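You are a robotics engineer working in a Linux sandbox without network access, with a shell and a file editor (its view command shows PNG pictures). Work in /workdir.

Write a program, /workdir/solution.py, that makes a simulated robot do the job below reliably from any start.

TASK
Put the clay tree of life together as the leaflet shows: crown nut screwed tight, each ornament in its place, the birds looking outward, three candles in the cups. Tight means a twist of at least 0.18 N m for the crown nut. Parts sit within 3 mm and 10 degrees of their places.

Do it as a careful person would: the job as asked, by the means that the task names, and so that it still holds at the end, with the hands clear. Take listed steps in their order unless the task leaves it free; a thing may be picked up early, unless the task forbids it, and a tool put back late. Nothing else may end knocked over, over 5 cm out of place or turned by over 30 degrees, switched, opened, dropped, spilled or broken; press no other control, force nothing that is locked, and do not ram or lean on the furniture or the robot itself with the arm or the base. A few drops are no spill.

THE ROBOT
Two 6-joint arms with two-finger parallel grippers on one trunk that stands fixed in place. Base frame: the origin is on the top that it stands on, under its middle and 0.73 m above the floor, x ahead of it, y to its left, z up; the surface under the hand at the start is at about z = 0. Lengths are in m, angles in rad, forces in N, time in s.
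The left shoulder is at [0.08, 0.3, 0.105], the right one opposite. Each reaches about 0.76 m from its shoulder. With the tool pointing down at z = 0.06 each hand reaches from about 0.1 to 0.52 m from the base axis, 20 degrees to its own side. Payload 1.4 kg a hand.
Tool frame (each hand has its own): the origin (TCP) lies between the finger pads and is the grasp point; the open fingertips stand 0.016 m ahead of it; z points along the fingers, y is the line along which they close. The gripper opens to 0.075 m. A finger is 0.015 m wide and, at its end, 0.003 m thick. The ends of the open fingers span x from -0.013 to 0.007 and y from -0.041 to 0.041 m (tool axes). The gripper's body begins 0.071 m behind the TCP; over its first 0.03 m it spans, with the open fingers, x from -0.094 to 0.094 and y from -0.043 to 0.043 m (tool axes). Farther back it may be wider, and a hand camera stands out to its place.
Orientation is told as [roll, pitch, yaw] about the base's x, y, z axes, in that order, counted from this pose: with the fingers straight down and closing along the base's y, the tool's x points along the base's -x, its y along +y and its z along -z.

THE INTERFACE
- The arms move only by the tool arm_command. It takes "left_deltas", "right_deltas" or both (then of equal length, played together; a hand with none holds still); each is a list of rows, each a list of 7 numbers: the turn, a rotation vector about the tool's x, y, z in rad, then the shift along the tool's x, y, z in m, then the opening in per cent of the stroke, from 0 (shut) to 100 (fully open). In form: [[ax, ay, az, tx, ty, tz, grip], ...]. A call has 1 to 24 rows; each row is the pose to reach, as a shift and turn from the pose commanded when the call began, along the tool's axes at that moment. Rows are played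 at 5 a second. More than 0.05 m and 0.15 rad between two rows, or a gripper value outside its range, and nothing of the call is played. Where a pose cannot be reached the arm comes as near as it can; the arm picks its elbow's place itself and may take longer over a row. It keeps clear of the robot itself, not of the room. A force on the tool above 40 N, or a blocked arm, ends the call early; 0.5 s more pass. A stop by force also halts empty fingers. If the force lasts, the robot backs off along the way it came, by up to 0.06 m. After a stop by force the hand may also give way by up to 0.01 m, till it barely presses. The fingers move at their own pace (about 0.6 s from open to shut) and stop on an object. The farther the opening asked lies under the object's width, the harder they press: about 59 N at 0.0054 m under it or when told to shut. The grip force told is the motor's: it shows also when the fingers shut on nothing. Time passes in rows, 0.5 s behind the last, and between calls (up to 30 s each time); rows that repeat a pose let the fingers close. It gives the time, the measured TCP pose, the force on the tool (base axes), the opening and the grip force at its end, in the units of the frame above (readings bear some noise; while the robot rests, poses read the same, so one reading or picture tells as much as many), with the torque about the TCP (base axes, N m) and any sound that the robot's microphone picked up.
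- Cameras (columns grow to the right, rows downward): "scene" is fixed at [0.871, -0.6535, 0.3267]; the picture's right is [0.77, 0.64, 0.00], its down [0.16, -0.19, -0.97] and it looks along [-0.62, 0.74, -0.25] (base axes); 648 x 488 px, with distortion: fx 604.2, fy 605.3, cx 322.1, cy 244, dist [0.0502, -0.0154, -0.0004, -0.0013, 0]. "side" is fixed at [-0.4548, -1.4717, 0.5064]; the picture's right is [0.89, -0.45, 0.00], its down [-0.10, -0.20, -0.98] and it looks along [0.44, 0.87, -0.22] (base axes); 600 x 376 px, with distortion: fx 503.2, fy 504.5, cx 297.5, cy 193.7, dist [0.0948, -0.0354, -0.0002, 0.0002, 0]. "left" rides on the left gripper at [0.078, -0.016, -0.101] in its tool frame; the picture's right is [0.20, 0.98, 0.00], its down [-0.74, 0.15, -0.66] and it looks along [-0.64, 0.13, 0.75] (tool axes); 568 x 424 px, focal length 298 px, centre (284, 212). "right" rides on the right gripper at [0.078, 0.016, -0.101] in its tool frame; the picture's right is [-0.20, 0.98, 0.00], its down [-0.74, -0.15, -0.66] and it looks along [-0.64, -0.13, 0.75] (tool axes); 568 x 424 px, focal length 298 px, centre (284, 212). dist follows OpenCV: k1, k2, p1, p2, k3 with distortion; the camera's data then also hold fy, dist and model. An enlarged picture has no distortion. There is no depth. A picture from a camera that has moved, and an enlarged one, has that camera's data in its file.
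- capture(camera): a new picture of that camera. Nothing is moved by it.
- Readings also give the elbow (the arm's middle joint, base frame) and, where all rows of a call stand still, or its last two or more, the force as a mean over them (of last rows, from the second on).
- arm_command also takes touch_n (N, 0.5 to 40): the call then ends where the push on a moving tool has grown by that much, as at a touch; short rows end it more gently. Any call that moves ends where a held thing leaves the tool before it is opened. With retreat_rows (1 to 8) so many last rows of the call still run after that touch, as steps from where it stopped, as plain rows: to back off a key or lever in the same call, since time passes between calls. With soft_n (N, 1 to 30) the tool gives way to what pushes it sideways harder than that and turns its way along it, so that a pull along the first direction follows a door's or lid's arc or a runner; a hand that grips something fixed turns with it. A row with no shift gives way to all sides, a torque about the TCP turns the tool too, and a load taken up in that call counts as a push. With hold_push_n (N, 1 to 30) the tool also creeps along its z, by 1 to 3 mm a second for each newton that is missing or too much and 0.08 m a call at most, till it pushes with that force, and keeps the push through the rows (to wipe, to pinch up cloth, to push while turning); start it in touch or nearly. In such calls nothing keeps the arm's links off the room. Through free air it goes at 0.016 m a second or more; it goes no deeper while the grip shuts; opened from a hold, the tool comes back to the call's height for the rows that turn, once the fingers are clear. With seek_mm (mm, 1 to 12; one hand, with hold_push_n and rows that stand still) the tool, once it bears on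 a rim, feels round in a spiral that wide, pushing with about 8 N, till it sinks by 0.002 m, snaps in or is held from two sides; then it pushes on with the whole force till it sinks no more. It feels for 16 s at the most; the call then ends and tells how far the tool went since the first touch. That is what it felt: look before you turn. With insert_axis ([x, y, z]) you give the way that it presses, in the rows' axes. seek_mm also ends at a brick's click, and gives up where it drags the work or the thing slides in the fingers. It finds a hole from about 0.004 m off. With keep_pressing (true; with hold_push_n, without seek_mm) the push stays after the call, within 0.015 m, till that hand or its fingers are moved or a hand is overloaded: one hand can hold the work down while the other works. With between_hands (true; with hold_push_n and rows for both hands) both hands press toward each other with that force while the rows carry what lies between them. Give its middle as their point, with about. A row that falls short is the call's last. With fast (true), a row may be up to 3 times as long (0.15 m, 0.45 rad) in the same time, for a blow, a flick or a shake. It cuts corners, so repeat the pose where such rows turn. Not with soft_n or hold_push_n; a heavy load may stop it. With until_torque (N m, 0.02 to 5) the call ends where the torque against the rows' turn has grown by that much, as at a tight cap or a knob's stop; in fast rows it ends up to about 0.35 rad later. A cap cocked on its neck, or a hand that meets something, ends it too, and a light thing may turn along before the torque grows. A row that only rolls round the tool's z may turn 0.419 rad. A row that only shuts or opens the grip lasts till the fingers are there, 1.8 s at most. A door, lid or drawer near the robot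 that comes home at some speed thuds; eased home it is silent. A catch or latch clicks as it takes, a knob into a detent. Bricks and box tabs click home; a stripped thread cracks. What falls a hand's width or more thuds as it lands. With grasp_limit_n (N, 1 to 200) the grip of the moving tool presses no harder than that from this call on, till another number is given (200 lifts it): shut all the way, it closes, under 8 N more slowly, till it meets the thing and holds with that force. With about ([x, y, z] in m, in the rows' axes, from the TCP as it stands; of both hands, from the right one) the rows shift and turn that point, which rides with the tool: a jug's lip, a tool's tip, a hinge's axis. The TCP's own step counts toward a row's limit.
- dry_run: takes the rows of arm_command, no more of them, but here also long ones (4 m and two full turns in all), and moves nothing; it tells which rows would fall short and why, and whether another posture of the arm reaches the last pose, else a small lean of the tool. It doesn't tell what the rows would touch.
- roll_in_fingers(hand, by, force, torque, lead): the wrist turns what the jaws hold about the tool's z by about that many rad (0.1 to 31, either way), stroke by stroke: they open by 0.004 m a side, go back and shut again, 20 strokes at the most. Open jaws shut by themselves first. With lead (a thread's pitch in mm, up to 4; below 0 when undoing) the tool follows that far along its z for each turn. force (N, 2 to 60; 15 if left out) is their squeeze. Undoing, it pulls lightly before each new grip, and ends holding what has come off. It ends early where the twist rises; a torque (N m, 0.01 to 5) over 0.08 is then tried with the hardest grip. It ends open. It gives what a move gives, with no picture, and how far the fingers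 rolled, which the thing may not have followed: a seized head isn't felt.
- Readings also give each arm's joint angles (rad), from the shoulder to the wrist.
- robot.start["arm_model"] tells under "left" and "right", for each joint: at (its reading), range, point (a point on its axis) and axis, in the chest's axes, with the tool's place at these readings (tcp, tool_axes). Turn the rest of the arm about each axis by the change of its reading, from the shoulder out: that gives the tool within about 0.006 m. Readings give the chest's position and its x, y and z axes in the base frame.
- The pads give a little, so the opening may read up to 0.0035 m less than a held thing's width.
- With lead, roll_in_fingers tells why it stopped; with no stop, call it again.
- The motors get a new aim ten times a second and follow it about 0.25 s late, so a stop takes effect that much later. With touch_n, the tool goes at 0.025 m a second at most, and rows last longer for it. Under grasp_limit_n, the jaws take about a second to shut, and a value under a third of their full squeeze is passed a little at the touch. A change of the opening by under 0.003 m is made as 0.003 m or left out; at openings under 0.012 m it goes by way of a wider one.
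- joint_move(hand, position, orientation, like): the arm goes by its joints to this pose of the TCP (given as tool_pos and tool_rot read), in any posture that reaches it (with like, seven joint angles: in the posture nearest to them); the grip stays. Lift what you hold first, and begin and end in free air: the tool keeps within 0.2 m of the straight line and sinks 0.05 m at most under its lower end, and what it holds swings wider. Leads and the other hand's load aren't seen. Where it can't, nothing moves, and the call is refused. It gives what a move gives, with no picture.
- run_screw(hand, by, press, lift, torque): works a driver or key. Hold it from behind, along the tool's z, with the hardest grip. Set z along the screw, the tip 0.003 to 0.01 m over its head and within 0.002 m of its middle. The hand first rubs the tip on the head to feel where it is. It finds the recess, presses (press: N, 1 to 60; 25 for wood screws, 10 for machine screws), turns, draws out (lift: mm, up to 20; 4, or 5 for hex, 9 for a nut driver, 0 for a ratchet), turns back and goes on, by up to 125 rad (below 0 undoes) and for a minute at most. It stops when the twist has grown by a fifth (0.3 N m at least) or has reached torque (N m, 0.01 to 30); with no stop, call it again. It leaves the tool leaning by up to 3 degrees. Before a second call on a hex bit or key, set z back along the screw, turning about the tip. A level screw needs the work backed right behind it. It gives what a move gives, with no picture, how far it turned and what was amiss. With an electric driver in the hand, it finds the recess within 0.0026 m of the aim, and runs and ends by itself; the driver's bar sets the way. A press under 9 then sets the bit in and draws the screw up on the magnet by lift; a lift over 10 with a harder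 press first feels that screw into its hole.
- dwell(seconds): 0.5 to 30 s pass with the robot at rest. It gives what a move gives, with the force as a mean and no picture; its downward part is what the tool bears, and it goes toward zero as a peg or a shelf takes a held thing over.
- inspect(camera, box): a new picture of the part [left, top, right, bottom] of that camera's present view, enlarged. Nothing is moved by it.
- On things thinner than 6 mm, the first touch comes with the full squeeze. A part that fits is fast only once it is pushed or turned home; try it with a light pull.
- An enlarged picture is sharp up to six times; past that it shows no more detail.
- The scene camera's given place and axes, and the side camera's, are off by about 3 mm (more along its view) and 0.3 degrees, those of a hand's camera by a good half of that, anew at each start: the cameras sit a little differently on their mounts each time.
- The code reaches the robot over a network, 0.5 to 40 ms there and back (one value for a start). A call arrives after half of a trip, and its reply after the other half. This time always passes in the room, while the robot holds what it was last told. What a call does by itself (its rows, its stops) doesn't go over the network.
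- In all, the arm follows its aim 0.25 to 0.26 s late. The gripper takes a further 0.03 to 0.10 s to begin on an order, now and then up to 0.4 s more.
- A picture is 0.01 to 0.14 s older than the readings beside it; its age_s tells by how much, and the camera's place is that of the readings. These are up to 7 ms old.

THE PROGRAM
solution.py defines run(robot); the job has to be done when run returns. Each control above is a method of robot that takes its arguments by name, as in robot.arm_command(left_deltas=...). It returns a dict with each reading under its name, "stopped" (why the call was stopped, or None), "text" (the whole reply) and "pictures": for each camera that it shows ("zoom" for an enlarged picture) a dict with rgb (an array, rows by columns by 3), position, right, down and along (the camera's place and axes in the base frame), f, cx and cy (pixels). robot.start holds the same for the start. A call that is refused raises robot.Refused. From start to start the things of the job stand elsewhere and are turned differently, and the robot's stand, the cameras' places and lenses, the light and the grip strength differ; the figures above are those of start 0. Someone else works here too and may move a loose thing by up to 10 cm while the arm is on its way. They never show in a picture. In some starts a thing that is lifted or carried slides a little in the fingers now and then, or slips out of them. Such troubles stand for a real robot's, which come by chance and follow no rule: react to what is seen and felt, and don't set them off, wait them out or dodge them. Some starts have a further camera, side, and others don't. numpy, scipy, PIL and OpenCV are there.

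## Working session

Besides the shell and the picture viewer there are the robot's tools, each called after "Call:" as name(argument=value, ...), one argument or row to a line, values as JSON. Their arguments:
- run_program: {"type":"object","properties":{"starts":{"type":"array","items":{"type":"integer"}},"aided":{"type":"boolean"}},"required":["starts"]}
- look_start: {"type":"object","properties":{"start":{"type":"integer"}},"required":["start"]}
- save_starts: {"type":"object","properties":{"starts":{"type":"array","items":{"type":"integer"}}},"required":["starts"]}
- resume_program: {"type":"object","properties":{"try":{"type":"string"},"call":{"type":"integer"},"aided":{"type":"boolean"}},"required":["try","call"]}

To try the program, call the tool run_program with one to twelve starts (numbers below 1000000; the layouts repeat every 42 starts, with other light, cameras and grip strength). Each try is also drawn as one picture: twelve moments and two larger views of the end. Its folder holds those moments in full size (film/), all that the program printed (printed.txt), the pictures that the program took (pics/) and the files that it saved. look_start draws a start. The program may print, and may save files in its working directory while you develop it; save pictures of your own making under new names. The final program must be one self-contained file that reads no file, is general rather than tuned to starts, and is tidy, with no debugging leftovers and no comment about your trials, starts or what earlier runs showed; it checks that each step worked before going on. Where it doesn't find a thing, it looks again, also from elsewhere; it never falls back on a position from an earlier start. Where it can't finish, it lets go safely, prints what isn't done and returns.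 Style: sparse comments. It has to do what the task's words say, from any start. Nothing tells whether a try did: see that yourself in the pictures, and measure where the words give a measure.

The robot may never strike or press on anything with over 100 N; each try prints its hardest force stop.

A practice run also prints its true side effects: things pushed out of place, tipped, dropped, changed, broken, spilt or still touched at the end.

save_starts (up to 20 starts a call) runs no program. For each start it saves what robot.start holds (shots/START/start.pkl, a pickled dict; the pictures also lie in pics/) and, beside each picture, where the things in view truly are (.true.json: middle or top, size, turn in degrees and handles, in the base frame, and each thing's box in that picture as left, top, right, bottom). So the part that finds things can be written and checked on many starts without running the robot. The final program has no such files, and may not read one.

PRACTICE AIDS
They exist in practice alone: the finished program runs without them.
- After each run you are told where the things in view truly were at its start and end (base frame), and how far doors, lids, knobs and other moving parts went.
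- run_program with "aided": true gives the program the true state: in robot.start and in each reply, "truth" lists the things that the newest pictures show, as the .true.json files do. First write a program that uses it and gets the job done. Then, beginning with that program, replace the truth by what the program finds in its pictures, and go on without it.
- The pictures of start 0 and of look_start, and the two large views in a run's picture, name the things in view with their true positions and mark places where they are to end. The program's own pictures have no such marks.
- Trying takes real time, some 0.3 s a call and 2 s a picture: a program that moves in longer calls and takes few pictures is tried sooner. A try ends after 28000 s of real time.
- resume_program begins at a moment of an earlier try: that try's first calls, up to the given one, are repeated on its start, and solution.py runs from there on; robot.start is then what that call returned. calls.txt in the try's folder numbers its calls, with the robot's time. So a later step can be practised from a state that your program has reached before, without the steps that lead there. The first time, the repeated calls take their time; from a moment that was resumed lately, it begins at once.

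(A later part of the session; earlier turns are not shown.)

Call:
run_program(
  starts=[3001,3002,3003,3004,3005,3006,3007,3008,3009],
)

```text
start 3001: the program ran to its end; ended at 1479 s after 1002 calls; force stops 0; side effects: none; picture: runs/056_start3001/film.png
truly, at the start (base frame, m): tree foot middle [0.308, -0.092, 0.075], turned -98.0 degrees; long bough middle [0.474, 0.188, 0.031], turned -87.0 degrees; trunk bead middle [0.472, -0.204, 0.018], turned -66.0 degrees; short bough middle [0.451, -0.392, 0.021], turned -9.0 degrees; clay cactus middle [0.142, 0.25, 0.026], turned -21.0 degrees; clay pomegranate middle [0.206, 0.319, 0.02], turned 102.0 degrees; clay flower middle [0.167, 0.058, 0.016], turned -73.0 degrees; clay bird middle [0.407, -0.086, 0.007], turned -84.0 degrees; clay bird middle [0.235, 0.0, 0.007], turned 26.0 degrees; clay flower middle [0.402, 0.264, 0.016], turned -3.0 degrees; clay cactus middle [0.384, 0.358, 0.026], turned -35.0 degrees; clay pomegranate middle [0.399, 0.216, 0.02], turned 84.0 degrees; purple candle middle [0.199, -0.104, 0.034], turned -4.0 degrees; purple candle middle [0.204, -0.329, 0.034], turned 82.0 degrees; purple candle middle [0.361, -0.222, 0.034], turned 79.0 degrees; crown nut middle [0.166, -0.214, 0.017], turned -167.0 degrees
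truly, at the end (base frame, m): tree foot middle [0.305, -0.085, 0.075], turned -121.0 degrees; long bough middle [0.305, -0.085, 0.081], turned -118.0 degrees; trunk bead middle [0.303, -0.084, 0.094], turned -74.0 degrees; short bough middle [0.305, -0.084, 0.133], turned 60.0 degrees; clay cactus middle [0.322, -0.136, 0.047], turned -89.0 degrees; clay pomegranate middle [0.251, -0.094, 0.041], turned -166.0 degrees; clay flower middle [0.263, -0.165, 0.085], turned -103.0 degrees; clay bird middle [0.329, -0.042, 0.163], turned 60.0 degrees; clay bird middle [0.281, -0.126, 0.163], turned -120.0 degrees; clay flower middle [0.348, -0.006, 0.085], turned -119.0 degrees; clay cactus middle [0.359, -0.074, 0.047], turned -167.0 degrees; clay pomegranate middle [0.288, -0.033, 0.041], turned -40.0 degrees; purple candle middle [0.369, 0.034, 0.122], turned 52.0 degrees; purple candle middle [0.241, -0.204, 0.122], turned 35.0 degrees; purple candle middle [0.305, -0.085, 0.19], turned 95.0 degrees; crown nut middle [0.305, -0.085, 0.155], turned -172.0 degrees
front left pomegranate: the pomegranate is not where it was
teal bird: the teal bird has moved
teal bird: the fingers did not close as they should
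The tree of life is put together.

start 3002: the program ran to its end; ended at 1528 s after 1019 calls; force stops 0; side effects: none; picture: runs/056_start3002/film.png
truly, at the start (base frame, m): tree foot middle [0.205, 0.049, 0.075], turned -121.0 degrees; long bough middle [0.492, 0.361, 0.031], turned 94.0 degrees; trunk bead middle [0.444, 0.103, 0.018], turned -5.0 degrees; short bough middle [0.443, -0.226, 0.021], turned 147.0 degrees; clay cactus middle [0.114, 0.389, 0.026], turned -81.0 degrees; clay pomegranate middle [0.288, 0.202, 0.02], turned -80.0 degrees; clay flower middle [0.202, 0.235, 0.016], turned -27.0 degrees; clay bird middle [0.387, 0.188, 0.007], turned 120.0 degrees; clay bird middle [0.42, 0.408, 0.007], turned -136.0 degrees; clay flower middle [0.208, 0.484, 0.016], turned -174.0 degrees; clay cactus middle [0.436, 0.566, 0.026], turned -171.0 degrees; clay pomegranate middle [0.372, 0.035, 0.02], turned 151.0 degrees; purple candle middle [0.246, -0.129, 0.034], turned 49.0 degrees; purple candle middle [0.244, -0.263, 0.034], turned 33.0 degrees; purple candle middle [0.175, -0.212, 0.034], turned -175.0 degrees; crown nut middle [0.429, 0.296, 0.017], turned 38.0 degrees
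truly, at the end (base frame, m): tree foot middle [0.261, 0.013, 0.075], turned -114.0 degrees; long bough middle [0.261, 0.013, 0.081], turned -113.0 degrees; trunk bead middle [0.261, 0.013, 0.094], turned -65.0 degrees; short bough middle [0.261, 0.013, 0.133], turned -116.0 degrees; clay cactus middle [0.284, -0.037, 0.047], turned -70.0 degrees; clay pomegranate middle [0.209, -0.004, 0.041], turned -104.0 degrees; clay flower middle [0.226, -0.07, 0.085], turned -24.0 degrees; clay bird middle [0.283, 0.057, 0.163], turned 64.0 degrees; clay bird middle [0.241, -0.031, 0.163], turned -116.0 degrees; clay flower middle [0.296, 0.096, 0.085], turned 81.0 degrees; clay cactus middle [0.313, 0.029, 0.047], turned -174.0 degrees; clay pomegranate middle [0.239, 0.063, 0.041], turned 119.0 degrees; purple candle middle [0.261, 0.012, 0.19], turned 80.0 degrees; purple candle middle [0.208, -0.112, 0.122], turned 126.0 degrees; purple candle middle [0.314, 0.138, 0.122], turned -151.0 degrees; crown nut middle [0.261, 0.013, 0.155], turned -66.0 degrees
back right cactus: the arm was stopped
back right cactus: the arm was stopped
The tree of life is put together.

start 3003: the program ran to its end; ended at 1455 s after 959 calls; force stops 0; side effects: none; picture: runs/056_start3003/film.png
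truly, at the start (base frame, m): tree foot middle [0.295, -0.389, 0.075], turned 50.0 degrees; long bough middle [0.557, -0.035, 0.031], turned 156.0 degrees; trunk bead middle [0.212, -0.583, 0.018], turned 43.0 degrees; short bough middle [0.435, -0.611, 0.021], turned 152.0 degrees; clay cactus middle [0.48, -0.12, 0.012], turned 102.0 degrees; clay pomegranate middle [0.198, -0.226, 0.02], turned 39.0 degrees; clay flower middle [0.176, -0.055, 0.016], turned 64.0 degrees; clay bird middle [0.161, -0.2, 0.007], turned -174.0 degrees; clay bird middle [0.173, -0.034, 0.007], turned 88.0 degrees; clay flower middle [0.441, -0.459, 0.016], turned -128.0 degrees; clay cactus middle [0.11, -0.11, 0.026], turned 72.0 degrees; clay pomegranate middle [0.483, -0.276, 0.02], turned -101.0 degrees; purple candle middle [0.432, -0.708, 0.034], turned 144.0 degrees; purple candle middle [0.486, -0.53, 0.034], turned 72.0 degrees; purple candle middle [0.23, -0.661, 0.034], turned 58.0 degrees; crown nut middle [0.142, -0.622, 0.017], turned 154.0 degrees
truly, at the end (base frame, m): tree foot middle [0.337, -0.343, 0.075], turned 100.0 degrees; long bough middle [0.337, -0.343, 0.081], turned 98.0 degrees; trunk bead middle [0.335, -0.343, 0.094], turned 50.0 degrees; short bough middle [0.337, -0.343, 0.133], turned 100.0 degrees; clay cactus middle [0.384, -0.371, 0.047], turned -147.0 degrees; clay pomegranate middle [0.291, -0.314, 0.041], turned 178.0 degrees; clay flower middle [0.35, -0.431, 0.085], turned -65.0 degrees; clay bird middle [0.329, -0.295, 0.163], turned 100.0 degrees; clay bird middle [0.345, -0.391, 0.163], turned -81.0 degrees; clay flower middle [0.323, -0.254, 0.085], turned 144.0 degrees; clay cactus middle [0.372, -0.301, 0.047], turned 54.0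 degrees; clay pomegranate middle [0.302, -0.385, 0.041], turned -91.0 degrees; purple candle middle [0.357, -0.476, 0.122], turned -174.0 degrees; purple candle middle [0.316, -0.209, 0.122], turned 141.0 degrees; purple candle middle [0.337, -0.343, 0.19], turned 111.0 degrees; crown nut middle [0.337, -0.343, 0.155], turned -149.0 degrees
The tree of life is put together.

start 3004: the program ran to its end; ended at 1359 s after 932 calls; force stops 0; side effects: none; picture: runs/056_start3004/film.png
truly, at the start (base frame, m): tree foot middle [0.252, -0.098, 0.075], turned 91.0 degrees; long bough middle [0.477, 0.209, 0.031], turned -89.0 degrees; trunk bead middle [0.385, -0.182, 0.018], turned 98.0 degrees; short bough middle [0.511, -0.402, 0.021], turned -131.0 degrees; clay cactus middle [0.097, 0.119, 0.026], turned 162.0 degrees; clay pomegranate middle [0.417, 0.261, 0.02], turned 76.0 degrees; clay flower middle [0.534, 0.207, 0.016], turned -145.0 degrees; clay bird middle [0.219, 0.387, 0.007], turned -159.0 degrees; clay bird middle [0.238, 0.364, 0.007], turned -38.0 degrees; clay flower middle [0.372, -0.026, 0.016], turned 81.0 degrees; clay cactus middle [0.371, -0.238, 0.026], turned -139.0 degrees; clay pomegranate middle [0.386, 0.057, 0.02], turned -164.0 degrees; purple candle middle [0.296, -0.526, 0.034], turned -144.0 degrees; purple candle middle [0.435, -0.139, 0.034], turned 169.0 degrees; purple candle middle [0.162, -0.341, 0.034], turned 49.0 degrees; crown nut middle [0.296, -0.414, 0.017], turned 172.0 degrees
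truly, at the end (base frame, m): tree foot middle [0.254, -0.036, 0.075], turned 65.0 degrees; long bough middle [0.254, -0.036, 0.081], turned -114.0 degrees; trunk bead middle [0.254, -0.036, 0.094], turned 97.0 degrees; short bough middle [0.253, -0.036, 0.133], turned -115.0 degrees; clay cactus middle [0.276, -0.086, 0.047], turned 95.0 degrees; clay pomegranate middle [0.201, -0.051, 0.041], turned -71.0 degrees; clay flower middle [0.218, -0.118, 0.085], turned 128.0 degrees; clay bird middle [0.274, 0.008, 0.163], turned 65.0 degrees; clay bird middle [0.233, -0.079, 0.163], turned -115.0 degrees; clay flower middle [0.29, 0.046, 0.085], turned 21.0 degrees; clay cactus middle [0.306, -0.02, 0.047], turned 141.0 degrees; clay pomegranate middle [0.232, 0.014, 0.041], turned -69.0 degrees; purple candle middle [0.308, 0.088, 0.122], turned -52.0 degrees; purple candle middle [0.253, -0.036, 0.19], turned -169.0 degrees; purple candle middle [0.199, -0.159, 0.122], turned -47.0 degrees; crown nut middle [0.254, -0.036, 0.155], turned -131.0 degrees
The tree of life is put together.

start 3005: the program ran to its end; ended at 1653 s after 1099 calls; force stops 0; side effects: none; picture: runs/056_start3005/film.png
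truly, at the start (base frame, m): tree foot middle [0.311, -0.156, 0.075], turned -81.0 degrees; long bough middle [0.46, -0.085, 0.031], turned 100.0 degrees; trunk bead middle [0.42, -0.402, 0.018], turned 90.0 degrees; short bough middle [0.546, -0.472, 0.021], turned 145.0 degrees; clay cactus middle [0.192, -0.216, 0.026], turned -74.0 degrees; clay pomegranate middle [0.219, 0.084, 0.02], turned 0.0 degrees; clay flower middle [0.118, 0.009, 0.016], turned 118.0 degrees; clay bird middle [0.394, -0.363, 0.007], turned 47.0 degrees; clay bird middle [0.485, 0.11, 0.007], turned -39.0 degrees; clay flower middle [0.127, 0.152, 0.016], turned -156.0 degrees; clay cactus middle [0.449, 0.097, 0.026], turned -79.0 degrees; clay pomegranate middle [0.139, -0.29, 0.02], turned -103.0 degrees; purple candle middle [0.298, -0.292, 0.034], turned -3.0 degrees; purple candle middle [0.471, -0.266, 0.034], turned -53.0 degrees; purple candle middle [0.308, -0.342, 0.034], turned 152.0 degrees; crown nut middle [0.084, -0.133, 0.017], turned 15.0 degrees
truly, at the end (base frame, m): tree foot middle [0.341, -0.127, 0.075], turned -143.0 degrees; long bough middle [0.341, -0.127, 0.081], turned 35.0 degrees; trunk bead middle [0.341, -0.126, 0.094], turned 163.0 degrees; short bough middle [0.341, -0.127, 0.133], turned -144.0 degrees; clay cactus middle [0.394, -0.138, 0.047], turned -98.0 degrees; clay pomegranate middle [0.345, -0.072, 0.041], turned 68.0 degrees; clay flower middle [0.268, -0.179, 0.085], turned 6.0 degrees; clay bird middle [0.38, -0.098, 0.163], turned 36.0 degrees; clay bird middle [0.303, -0.155, 0.163], turned -143.0 degrees; clay flower middle [0.415, -0.075, 0.085], turned -161.0 degrees; clay cactus middle [0.337, -0.181, 0.047], turned -23.0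 degrees; clay pomegranate middle [0.288, -0.115, 0.041], turned 36.0 degrees; purple candle middle [0.452, -0.051, 0.122], turned 43.0 degrees; purple candle middle [0.23, -0.204, 0.122], turned -30.0 degrees; purple candle middle [0.341, -0.127, 0.19], turned -141.0 degrees; crown nut middle [0.341, -0.127, 0.155], turned -154.0 degrees
front right pomegranate: the pomegranate cannot be reached
yellow bird: the yellow bird is not where it was
The tree of life is put together.

start 3006: the program ran to its end; ended at 1419 s after 991 calls; force stops 0; side effects: none; picture: runs/056_start3006/film.png
truly, at the start (base frame, m): tree foot middle [0.186, -0.05, 0.075], turned 19.0 degrees; long bough middle [0.491, 0.308, 0.031], turned -91.0 degrees; trunk bead middle [0.471, -0.229, 0.018], turned 81.0 degrees; short bough middle [0.376, -0.071, 0.021], turned 100.0 degrees; clay cactus middle [0.563, 0.348, 0.026], turned 154.0 degrees; clay pomegranate middle [0.184, 0.226, 0.02], turned 136.0 degrees; clay flower middle [0.435, 0.397, 0.016], turned -96.0 degrees; clay bird middle [0.334, 0.423, 0.007], turned 121.0 degrees; clay bird middle [0.338, 0.359, 0.031], turned -90.0 degrees; clay flower middle [0.432, 0.301, 0.016], turned -161.0 degrees; clay cactus middle [0.145, 0.087, 0.026], turned 163.0 degrees; clay pomegranate middle [0.177, 0.454, 0.02], turned -164.0 degrees; purple candle middle [0.579, -0.257, 0.034], turned -141.0 degrees; purple candle middle [0.411, -0.291, 0.034], turned -139.0 degrees; purple candle middle [0.48, -0.063, 0.034], turned 173.0 degrees; crown nut middle [0.414, -0.236, 0.017], turned -145.0 degrees
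truly, at the end (base frame, m): tree foot middle [0.251, 0.021, 0.075], turned 54.0 degrees; long bough middle [0.251, 0.021, 0.081], turned 55.0 degrees; trunk bead middle [0.25, 0.022, 0.094], turned 104.0 degrees; short bough middle [0.251, 0.021, 0.133], turned 54.0 degrees; clay cactus middle [0.264, -0.032, 0.047], turned 25.0 degrees; clay pomegranate middle [0.238, 0.074, 0.041], turned -102.0 degrees; clay flower middle [0.2, -0.052, 0.085], turned 115.0 degrees; clay bird middle [0.28, 0.06, 0.163], turned 54.0 degrees; clay bird middle [0.224, -0.019, 0.163], turned -126.0 degrees; clay flower middle [0.303, 0.095, 0.085], turned 84.0 degrees; clay cactus middle [0.306, 0.026, 0.047], turned 24.0 degrees; clay pomegranate middle [0.197, 0.016, 0.041], turned -53.0 degrees; purple candle middle [0.174, -0.089, 0.122], turned -78.0 degrees; purple candle middle [0.33, 0.132, 0.122], turned -111.0 degrees; purple candle middle [0.251, 0.022, 0.19], turned -162.0 degrees; crown nut middle [0.251, 0.021, 0.155], turned -109.0 degrees
The tree of life is put together.

start 3007: the program ran to its end; ended at 1687 s after 1054 calls; force stops 0; side effects: none; picture: runs/056_start3007/film.png
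truly, at the start (base frame, m): tree foot middle [0.335, -0.175, 0.075], turned -100.0 degrees; long bough middle [0.422, 0.238, 0.031], turned 91.0 degrees; trunk bead middle [0.209, -0.573, 0.018], turned 113.0 degrees; short bough middle [0.379, -0.316, 0.021], turned -24.0 degrees; clay cactus middle [0.403, -0.04, 0.026], turned -41.0 degrees; clay pomegranate middle [0.152, 0.299, 0.02], turned 70.0 degrees; clay flower middle [0.516, 0.147, 0.016], turned 32.0 degrees; clay bird middle [0.121, -0.143, 0.007], turned -68.0 degrees; clay bird middle [0.363, 0.151, 0.007], turned -56.0 degrees; clay flower middle [0.335, -0.045, 0.016], turned -42.0 degrees; clay cactus middle [0.151, -0.045, 0.012], turned 29.0 degrees; clay pomegranate middle [0.132, 0.042, 0.02], turned -101.0 degrees; purple candle middle [0.077, -0.474, 0.034], turned -172.0 degrees; purple candle middle [0.403, -0.451, 0.034], turned -86.0 degrees; purple candle middle [0.386, -0.382, 0.034], turned 93.0 degrees; crown nut middle [0.211, -0.106, 0.017], turned 92.0 degrees
truly, at the end (base frame, m): tree foot middle [0.268, -0.131, 0.075], turned -110.0 degrees; long bough middle [0.268, -0.131, 0.081], turned 69.0 degrees; trunk bead middle [0.267, -0.131, 0.094], turned -160.0 degrees; short bough middle [0.268, -0.132, 0.133], turned 68.0 degrees; clay cactus middle [0.319, -0.112, 0.047], turned -95.0 degrees; clay pomegranate middle [0.217, -0.15, 0.041], turned 158.0 degrees; clay flower middle [0.236, -0.214, 0.085], turned 48.0 degrees; clay bird middle [0.287, -0.087, 0.163], turned 69.0 degrees; clay bird middle [0.25, -0.177, 0.163], turned -113.0 degrees; clay flower middle [0.3, -0.047, 0.085], turned 9.0 degrees; clay cactus middle [0.294, -0.179, 0.047], turned 158.0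 degrees; clay pomegranate middle [0.242, -0.084, 0.041], turned -97.0 degrees; purple candle middle [0.316, -0.005, 0.122], turned -9.0 degrees; purple candle middle [0.219, -0.257, 0.122], turned -59.0 degrees; purple candle middle [0.268, -0.132, 0.19], turned 135.0 degrees; crown nut middle [0.268, -0.131, 0.155], turned 52.0 degrees
The tree of life is put together.

start 3008: the program ran to its end; ended at 1398 s after 938 calls; force stops 0; side effects: none; picture: runs/056_start3008/film.png
truly, at the start (base frame, m): tree foot middle [0.332, 0.04, 0.075], turned 10.0 degrees; long bough middle [0.454, 0.351, 0.031], turned -96.0 degrees; trunk bead middle [0.457, -0.19, 0.018], turned 9.0 degrees; short bough middle [0.47, -0.264, 0.021], turned 172.0 degrees; clay cactus middle [0.449, 0.125, 0.026], turned 2.0 degrees; clay pomegranate middle [0.178, 0.286, 0.02], turned 168.0 degrees; clay flower middle [0.13, 0.075, 0.016], turned 94.0 degrees; clay bird middle [0.325, -0.108, 0.007], turned 112.0 degrees; clay bird middle [0.378, 0.271, 0.015], turned -35.0 degrees; clay flower middle [0.156, 0.159, 0.016], turned 81.0 degrees; clay cactus middle [0.145, 0.205, 0.026], turned 0.0 degrees; clay pomegranate middle [0.381, 0.355, 0.02], turned -1.0 degrees; purple candle middle [0.19, -0.153, 0.034], turned -160.0 degrees; purple candle middle [0.187, 0.002, 0.034], turned 86.0 degrees; purple candle middle [0.195, -0.112, 0.034], turned -79.0 degrees; crown nut middle [0.476, -0.029, 0.017], turned 13.0 degrees
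truly, at the end (base frame, m): tree foot middle [0.299, -0.002, 0.075], turned -101.0 degrees; long bough middle [0.299, -0.001, 0.081], turned 80.0 degrees; trunk bead middle [0.3, -0.001, 0.094], turned 54.0 degrees; short bough middle [0.299, -0.002, 0.133], turned -101.0 degrees; clay cactus middle [0.347, 0.026, 0.047], turned 108.0 degrees; clay pomegranate middle [0.266, 0.041, 0.041], turned -64.0 degrees; clay flower middle [0.284, -0.09, 0.085], turned 64.0 degrees; clay bird middle [0.308, 0.045, 0.163], turned 83.0 degrees; clay bird middle [0.29, -0.05, 0.163], turned -100.0 degrees; clay flower middle [0.315, 0.087, 0.085], turned 94.0 degrees; clay cactus middle [0.333, -0.045, 0.047], turned 5.0 degrees; clay pomegranate middle [0.252, -0.03, 0.041], turned -131.0 degrees; purple candle middle [0.322, 0.132, 0.122], turned -135.0 degrees; purple candle middle [0.299, -0.002, 0.19], turned 81.0 degrees; purple candle middle [0.276, -0.135, 0.122], turned -119.0 degrees; crown nut middle [0.299, -0.002, 0.155], turned -27.0 degrees
The tree of life is put together.

start 3009: the program ran to its end; ended at 3409 s after 1902 calls; force stops 0; side effects: none; picture: runs/056_start3009/film.png
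truly, at the start (base frame, m): tree foot middle [0.43, -0.186, 0.075], turned -89.0 degrees; long bough middle [0.484, 0.167, 0.031], turned 80.0 degrees; trunk bead middle [0.215, -0.16, 0.018], turned -68.0 degrees; short bough middle [0.45, -0.471, 0.021], turned 81.0 degrees; clay cactus middle [0.426, -0.023, 0.026], turned -128.0 degrees; clay pomegranate middle [0.151, -0.144, 0.02], turned -6.0 degrees; clay flower middle [0.162, 0.086, 0.016], turned -132.0 degrees; clay bird middle [0.139, 0.151, 0.007], turned 139.0 degrees; clay bird middle [0.212, 0.242, 0.007], turned -144.0 degrees; clay flower middle [0.352, 0.241, 0.016], turned 106.0 degrees; clay cactus middle [0.605, -0.002, 0.026], turned 143.0 degrees; clay pomegranate middle [0.173, -0.262, 0.02], turned -83.0 degrees; purple candle middle [0.3, -0.202, 0.034], turned 154.0 degrees; purple candle middle [0.398, -0.331, 0.034], turned 147.0 degrees; purple candle middle [0.318, -0.613, 0.034], turned 81.0 degrees; crown nut middle [0.245, -0.355, 0.017], turned 115.0 degrees
truly, at the end (base frame, m): tree foot middle [0.353, -0.144, 0.075], turned -105.0 degrees; long bough middle [0.441, 0.158, 0.017], turned -80.0 degrees; trunk bead middle [0.219, -0.167, 0.018], turned -70.0 degrees; short bough middle [0.45, -0.471, 0.021], turned 81.0 degrees; clay cactus middle [0.402, -0.121, 0.047], turned -165.0 degrees; clay pomegranate middle [0.304, -0.169, 0.041], turned 63.0 degrees; clay flower middle [0.162, 0.086, 0.016], turned -132.0 degrees; clay bird middle [0.139, 0.151, 0.007], turned 139.0 degrees; clay bird middle [0.212, 0.242, 0.007], turned -144.0 degrees; clay flower middle [0.352, 0.241, 0.016], turned 106.0 degrees; clay cactus middle [0.383, -0.189, 0.047], turned -150.0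 degrees; clay pomegranate middle [0.323, -0.099, 0.041], turned 63.0 degrees; purple candle middle [0.216, -0.013, 0.009], turned 147.0 degrees; purple candle middle [0.398, -0.331, 0.034], turned 147.0 degrees; purple candle middle [0.318, -0.613, 0.034], turned 81.0 degrees; crown nut middle [0.245, -0.355, 0.017], turned 115.0 degrees
front left pomegranate: the pomegranate is not where it was
long bough: the long bough left the fingers
long bough: the long bough is not held so that it can be put down there
long bough: the long bough left the fingers
Not done: long bough, pink flower, orange flower, bead, short bough, crown nut, teal bird, yellow bird, top candle, left candle, right candle, tightening the crown nut
```

View /workdir/runs/056_start3009/film.png

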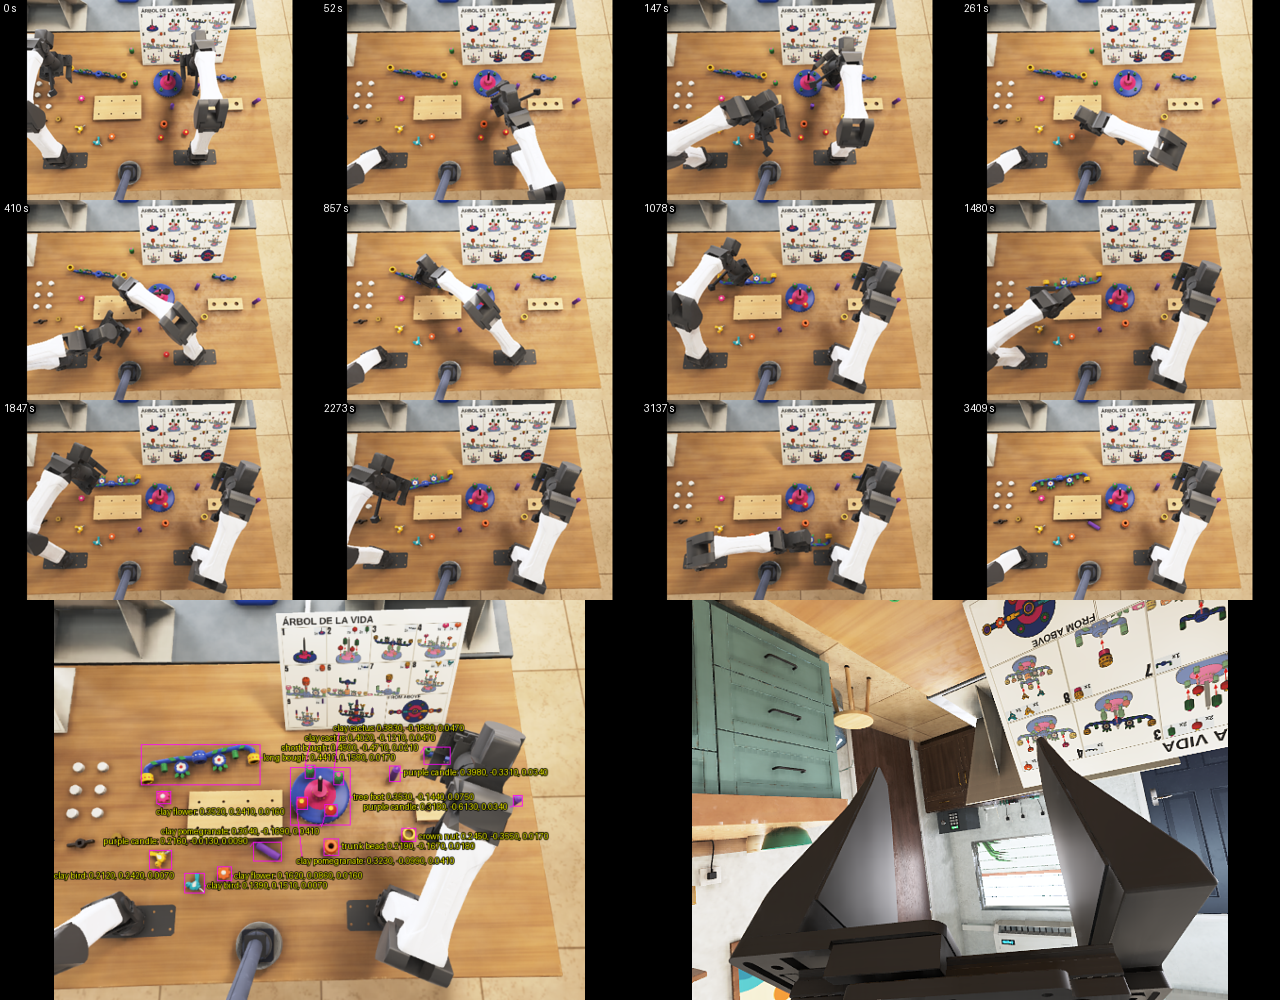

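```bash
cd /workdir; ls runs/056_start3009; ls runs/056_start3009/pics | wc -l; cat runs/056_start3009/printed.txt; head -5 runs/056_start3009/calls.txt | cut -c1-250; grep -n -i "stop\|left the" runs/056_start3009/calls.txt | cut -c1-220 | head -20
```

```text
calls.txt
film
film.png
pics
printed.txt
solution.py
1628
front left pomegranate: the pomegranate is not where it was
long bough: the long bough left the fingers
long bough: the long bough is not held so that it can be put down there
long bough: the long bough left the fingers
Not done: long bough, pink flower, orange flower, bead, short bough, crown nut, teal bird, yellow bird, top candle, left candle, right candle, tightening the crown nut
1 1.9 s capture
2 2.0 s capture
3 3.2 s joint_move
4 4.4 s joint_move
5 9.9 s arm_command
```

```bash
cd /workdir && for d in runs/*_start*; do n=${d##*start}; if [ $((n % 42)) = 27 ]; then echo $d $(ls $d | grep -c state_); fi; done; cat tmp/t65.py; cat tools/harness.py | cut -c1-200; ls runs/056_start3009/pics | sed -n '600,620p'
```

```text
runs/037_start69 32
runs/046_start1119 34
runs/056_start3009 0
exec(open('tools/dev.py').read()); exec(open('tools/runs.py').read())
import time
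def tiltof(G): return round(angle(G[:3, 2], -EZ) / DEG)
def carry(job,leg): print('   carry', leg.thing.kind.name, leg.thing.centre * 1e3, 'tilt', round(angle(leg.thing.pose[:3, 2], EZ) / DEG), leg.arm.hand, 'cost', round(leg.cost, 2), 'w', round(leg.width * 1e3), 'in part', tiltof(leg.grasp), 'on table', tiltof(leg.thing.pose @ leg.grasp), '->', leg.end.name,flush=True)
Job.carry=carry
def hand_at(job,arm,thing,grasp,width):
    L=sys._getframe(1).f_locals; T=thing.pose@grasp; q=arm.solve(T)[0]
    print('   rake',thing.centre*1e3,arm.hand,'now %.1f cost %.1f'%(L['now'],L['cost']),L['shift']*1e3,T[:3,2],T[:3,3]*1e3,'room',mount_room(arm,q[None])*1e3,'clear',clearance(arm,q[None],STROKE,job.obstacles(thing))*1e3); raise Trouble('done')
Job.hand_at=hand_at
for a in sys.argv[1:]:
    f,lee=(a.split(':')+['0'])[:2]; job=job_of(f); job.leeway=float(lee); name=os.path.basename(f)[:-4].split('_fill_')[1].replace('_',' '); t0=time.time(); print(a)
    try: job.fill(job.named[name])
    except Trouble as e: print('   trouble',e)
    print('   ',round(time.time()-t0),'s')


# ---- development harness
import pickle, time, base64, zlib, os, sys, traceback
np.set_printoptions(precision=1, suppress=True, linewidth=190)
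SHOTS = []; T00 = time.time(); JOB = None; DRAW = True
LOG = open('log.txt', 'w')
def log(*a): print(*a, file=LOG, flush=True)
def draw(view, items, name):
    SHOTS.append(name)
    if not DRAW: return
    im = view.rgb[:, :, ::-1].astype(np.uint8).copy()
    for k, (s, T) in enumerate(items):
        h = view.hands + [o for j, (s2, P) in enumerate(list(items)) if j != k for o in outlines(view, s2, P)]
        X, n, a, b = contour(view, s, T, h, 5)
        for p in view.pixels(X): cv2.circle(im, (int(p[0] * 16 - 8), int(p[1] * 16 - 8)), 14, (255, 255, 255), -1, cv2.LINE_AA, 4)
    cv2.imwrite(f"d{len(SHOTS):04d}_{name.replace(' ', '_')}.jpg", im, [cv2.IMWRITE_JPEG_QUALITY, 80])
class Counted:
    def __init__(s, robot): s._r = robot; s.n = 0; s.t = 0; s.pics = 0
    def __getattr__(s, k):
        f = getattr(s._r, k)
        if k in ('start', 'Refused'): return f
        def g(**kw):
            r = f(**kw); s.n += 1; s.t = r.get('time_s', s.t); s.last = r; s.pics += k in ('capture', 'inspect')
            if r.get('stopped'): log('   !! STOP', s.n, r['stopped'])
            for l in r.get('text', '').split('\n'):
                if 'out of reach' in l: log('   !! REACH', s.n, l)
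                if 'sound' in l or 'heard' in l: log('   !! SOUND', s.n, l)
            return r
        return g
def save_state(job, name):
    ix = lambda t: job.things.index(t) if t in job.things else None
    st = dict(things=[(t.kind.name, t.pose, ix(t.host)) for t in job.things], fixtures=[(t.kind.name, t.pose) for t in job.fixtures], yard=job.yard and job.yard.points,
              parts=[(ix(p.part), p.seat) for p in job.steps], flags={k: getattr(job, k) for k in ('surveyed', 'stand_chosen', 'tight', 'lost_at')},
              arms=[{k: v for k, v in a.__dict__.items() if k in ('flaws', 'aim', 'bias', 'sense', 'grip', 'told_lens', 'sightings', 'held', 'screen', 'window')} for a in job.arms],
              loads=[ix(a.load) for a in job.arms], call=job.robot.n, rng=job.rng.bit_generator.state)
    pickle.dump(st, open(f'state_{job.robot.n:04d}_{name.replace(" ", "_")}.pkl', 'wb'))
def load_state(job, st):
    job.things = [Thing(job.kinds[n], T) for n, T, h in st['things']]; job.fixtures = [Thing(job.kinds[n], T) for n, T in st['fixtures']]
    job.yard = ConvexHull(st['yard']) if st.get('yard') is not None else None; job.fence_in(); at = lambda k: None if k is None else job.things[k]
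    for t, s in zip(job.things, st['things']): t.host = at(s[2])
    for p, (k, seat) in zip(job.steps, st['parts']):
        p.part = at(k)
        if p.name in ('foot', 'crown nut'): p.seat = seat
    job.foot = job.things[0]; job.__dict__.update(st['flags']); job.rng.bit_generator.state = st['rng']
    for a, d, k in zip(job.arms, st['arms'], st['loads']): a.__dict__.update(d); a.assume(a.flaws); a.load = at(k)
    job.robot.n = st['call'] + 2
_recognise = recognise
def recognise(patches, kinds, others):
    r = _recognise(patches, kinds, others); score, kind, T = r
    name = f"rec{len(patches)} {kind.name if kind else None} {score:.2f}"
    if kind:
        draw(patches[-1].view, [(kind.shape, T)], name)
        log('     ', len(SHOTS), name, apply(T, kind.centre) * 1e3, 'tilt', round(angle(T[:3, 2], EZ) / DEG), 'low', round(apply(T, kind.points)[:, 2].min() * 1e3, 1))
    return r
_find_board = find_board
def find_board(views, masks, corners, places):
    score, T = _find_board(views, masks, corners, places); log('   board', corners[2] * 1e3, round(score, 2), T[:3, 3] * 1e3, round(heading(T) / DEG, 1))
    return score, T
_find_disc = find_disc
def find_disc(view):
    r = _find_disc(view); log('      disc', round(r[0], 2), r[1] * 1e3); return r
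_calibrate = calibrate
def calibrate(arm, foot, movable):
    r = _calibrate(arm, foot, movable); log('      calib', arm.hand, len(arm.sightings), 'worst', round(r[1], 1), r[0][:3, 3] * 1e3); return r
_fit = Table.fit
def fit(self, views, thing, belief, reaches, start=None):
    f = _fit(self, views, thing, belief, reaches, start); who = sys._getframe(1).f_code.co_name; c = thing.kind.centre
    if start is None and (who != "spot_foot" or f.score > 0.5):
        n0 = len(SHOTS) + 1
        if who != 'anchored' or f.score < 0.4:
            for v in (views[-1:] if who == 'locate' else views if who != 'follow_host' or f.score < 0.4 else []): draw(v, [(thing.kind.shape, f.pose)], f'{who} {thing.kind.name} {f.score:.2f}')
        P = thing.kind.like(f.pose, thing.pose)
        log('      ', who, thing.kind.name, len(views), round(f.score, 2), 'deg', gap(thing.pose, P)[:3] / DEG, 'mm', (apply(P, c) - thing.centre) * 1e3, f'd{n0}' if len(SHOTS) >= n0 else '', f'c{self
    return f
Table.fit = fit
def traced(cls, name, before=None, after=None):
    f = getattr(cls, name)
    def g(*a, **k):
        if before: before(*a, **k)
        r = f(*a, **k)
        if after: after(r, *a, **k)
        return r
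    setattr(cls, name, g)
def stamp(job): return f'[call {job.robot.n} t {job.robot.t:.0f} real {time.time() - T00:.0f}]'
def tiltof(G): return round(angle(G[:3, 2], -EZ) / DEG)
for _n in ('begin', 'fill', 'stand_foot', 'screw', 'straighten', 'review', 'recover'):
    traced(Job, _n, lambda job, place, _n=_n: (log(_n.upper(), place.name, stamp(job)), save_state(job, _n + '_' + place.name)))
traced(Job, 'carry', lambda job, leg: log('  carry', leg.thing.kind.name, leg.thing.centre * 1e3, 'tilt', round(angle(leg.thing.pose[:3, 2], EZ) / DEG), leg.arm.hand, 'cost', round(leg.cost, 2), 'w', 
traced(Job, 'choose_stand', None, lambda r, job: log('  stand', job.foot.pose[:3, 3] * 1e3, round(heading(job.foot.pose) / DEG), '->', job.steps[0].seat[:3, 3] * 1e3, round(heading(job.steps[0].seat) 
traced(Job, 'bear', None, lambda r, job, arm, goal, h, *a, **k: log('    bear', round(h * 1e3, 1), 'off', (arm.load.pose[:3, 3] - goal[:3, 3] - h * EZ) * 1e3, 'tilt', round(angle(arm.load.pose[:3, 2],
traced(Job, 'fit_load', None, lambda r, job, arm, *a: log('    !! SLID' if r > 0.007 else '    load off', round(r * 1e3, 1)) if r > 0.004 else None)
traced(Job, 'post', None, lambda r, job, arm, point, *a: log('    post', len(r), ((r[-1].tool @ r[-1].lens)[:3, 3] - point) * 1e3, 'own', ((arm.tool @ arm.lens)[:3, 3] - point) * 1e3, stamp(job)))
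traced(Job, 'best_stroke', None, lambda r, job, thing, *a: log('    stroke', r[0].hand, 'w', r[2] * 1e3, 'tilt', tiltof(r[1]), 'by', round(r[3] / DEG)))
traced(Job, 'swivel', None, lambda r, job, arm, start, axis, a0, a, *_, **k: log('    swivel', round(a / DEG), 'off', gap(swivelled(start, a, axis), arm.tool)[3:] * 1e3, 'F', arm.reply[arm.hand + '_ft
traced(Job, 'nut_dots', None, lambda r, job, *a: log('    dots', round(abs(r), 3), round(np.angle(r) / DEG / 10, 1), 'tree', round(heading(job.foot.pose) / DEG, 1), job.foot.pose[:2, 3] * 1e3))
traced(Job, 'thread_left', None, lambda r, job, *a: log('    thread left', round(r * 1e3, 2), stamp(job)))
for _n in ('search', 'find_foot', 'learn_both', 'lay_aside', 'check', 'set_down', 'insert', 'descend'): traced(Job, _n, lambda job, *a, _n=_n: log('   ', _n, stamp(job)))
traced(Job, 'search', None, lambda r, job, *a: log('   searched: missing', [k.name for k in job.missing()], 'unsure', [t.kind.name for t in job.things if t.glimpse], stamp(job)))
_pinch = Hands.pinch
def pinch(self, arm, width, squeeze):
    try: _pinch(self, arm, width, squeeze)
    finally: log('    pinch', round(width * 1e3, 1), '->', round(arm.opening * 1e3, 1), arm.reply[arm.hand + '_gripper_force'])
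Hands.pinch = pinch
TROUBLES = []; MAXT = 60
def _tinit(self, *a):
    TROUBLES.append(type(self))
    if TROUBLES.count(Trouble) > MAXT: log('ABORT', *a); JOB.reviewed = True
    Exception.__init__(self, *a); log('  !! TROUBLE', type(self).__name__, *a, [f.name for f in traceback.extract_stack()[-7:-1] if f.name != 'g'], stamp(JOB))
Trouble.__init__ = _tinit
def setup(robot):
    global JOB
    JOB = job = Job(Counted(robot))
    if STATE: load_state(job, pickle.loads(zlib.decompress(base64.b64decode(STATE))))
    return job
def run(robot):
    job = setup(robot)
    try: job.work()
    finally:
        job.finish(); save_state(job, 'end'); print(stamp(job), 'pics', job.robot.pics)
1525_zoom.png
1526_zoom.json
1526_zoom.png
1527_zoom.json
1527_zoom.png
152_zoom.json
152_zoom.png
1532_left.json
1532_left.png
1533_zoom.json
1533_zoom.png
1534_zoom.json
1534_zoom.png
1536_left.json
1536_left.png
1537_zoom.json
1537_zoom.png
1539_zoom.json
1539_zoom.png
153_zoom.json
153_zoom.png
```

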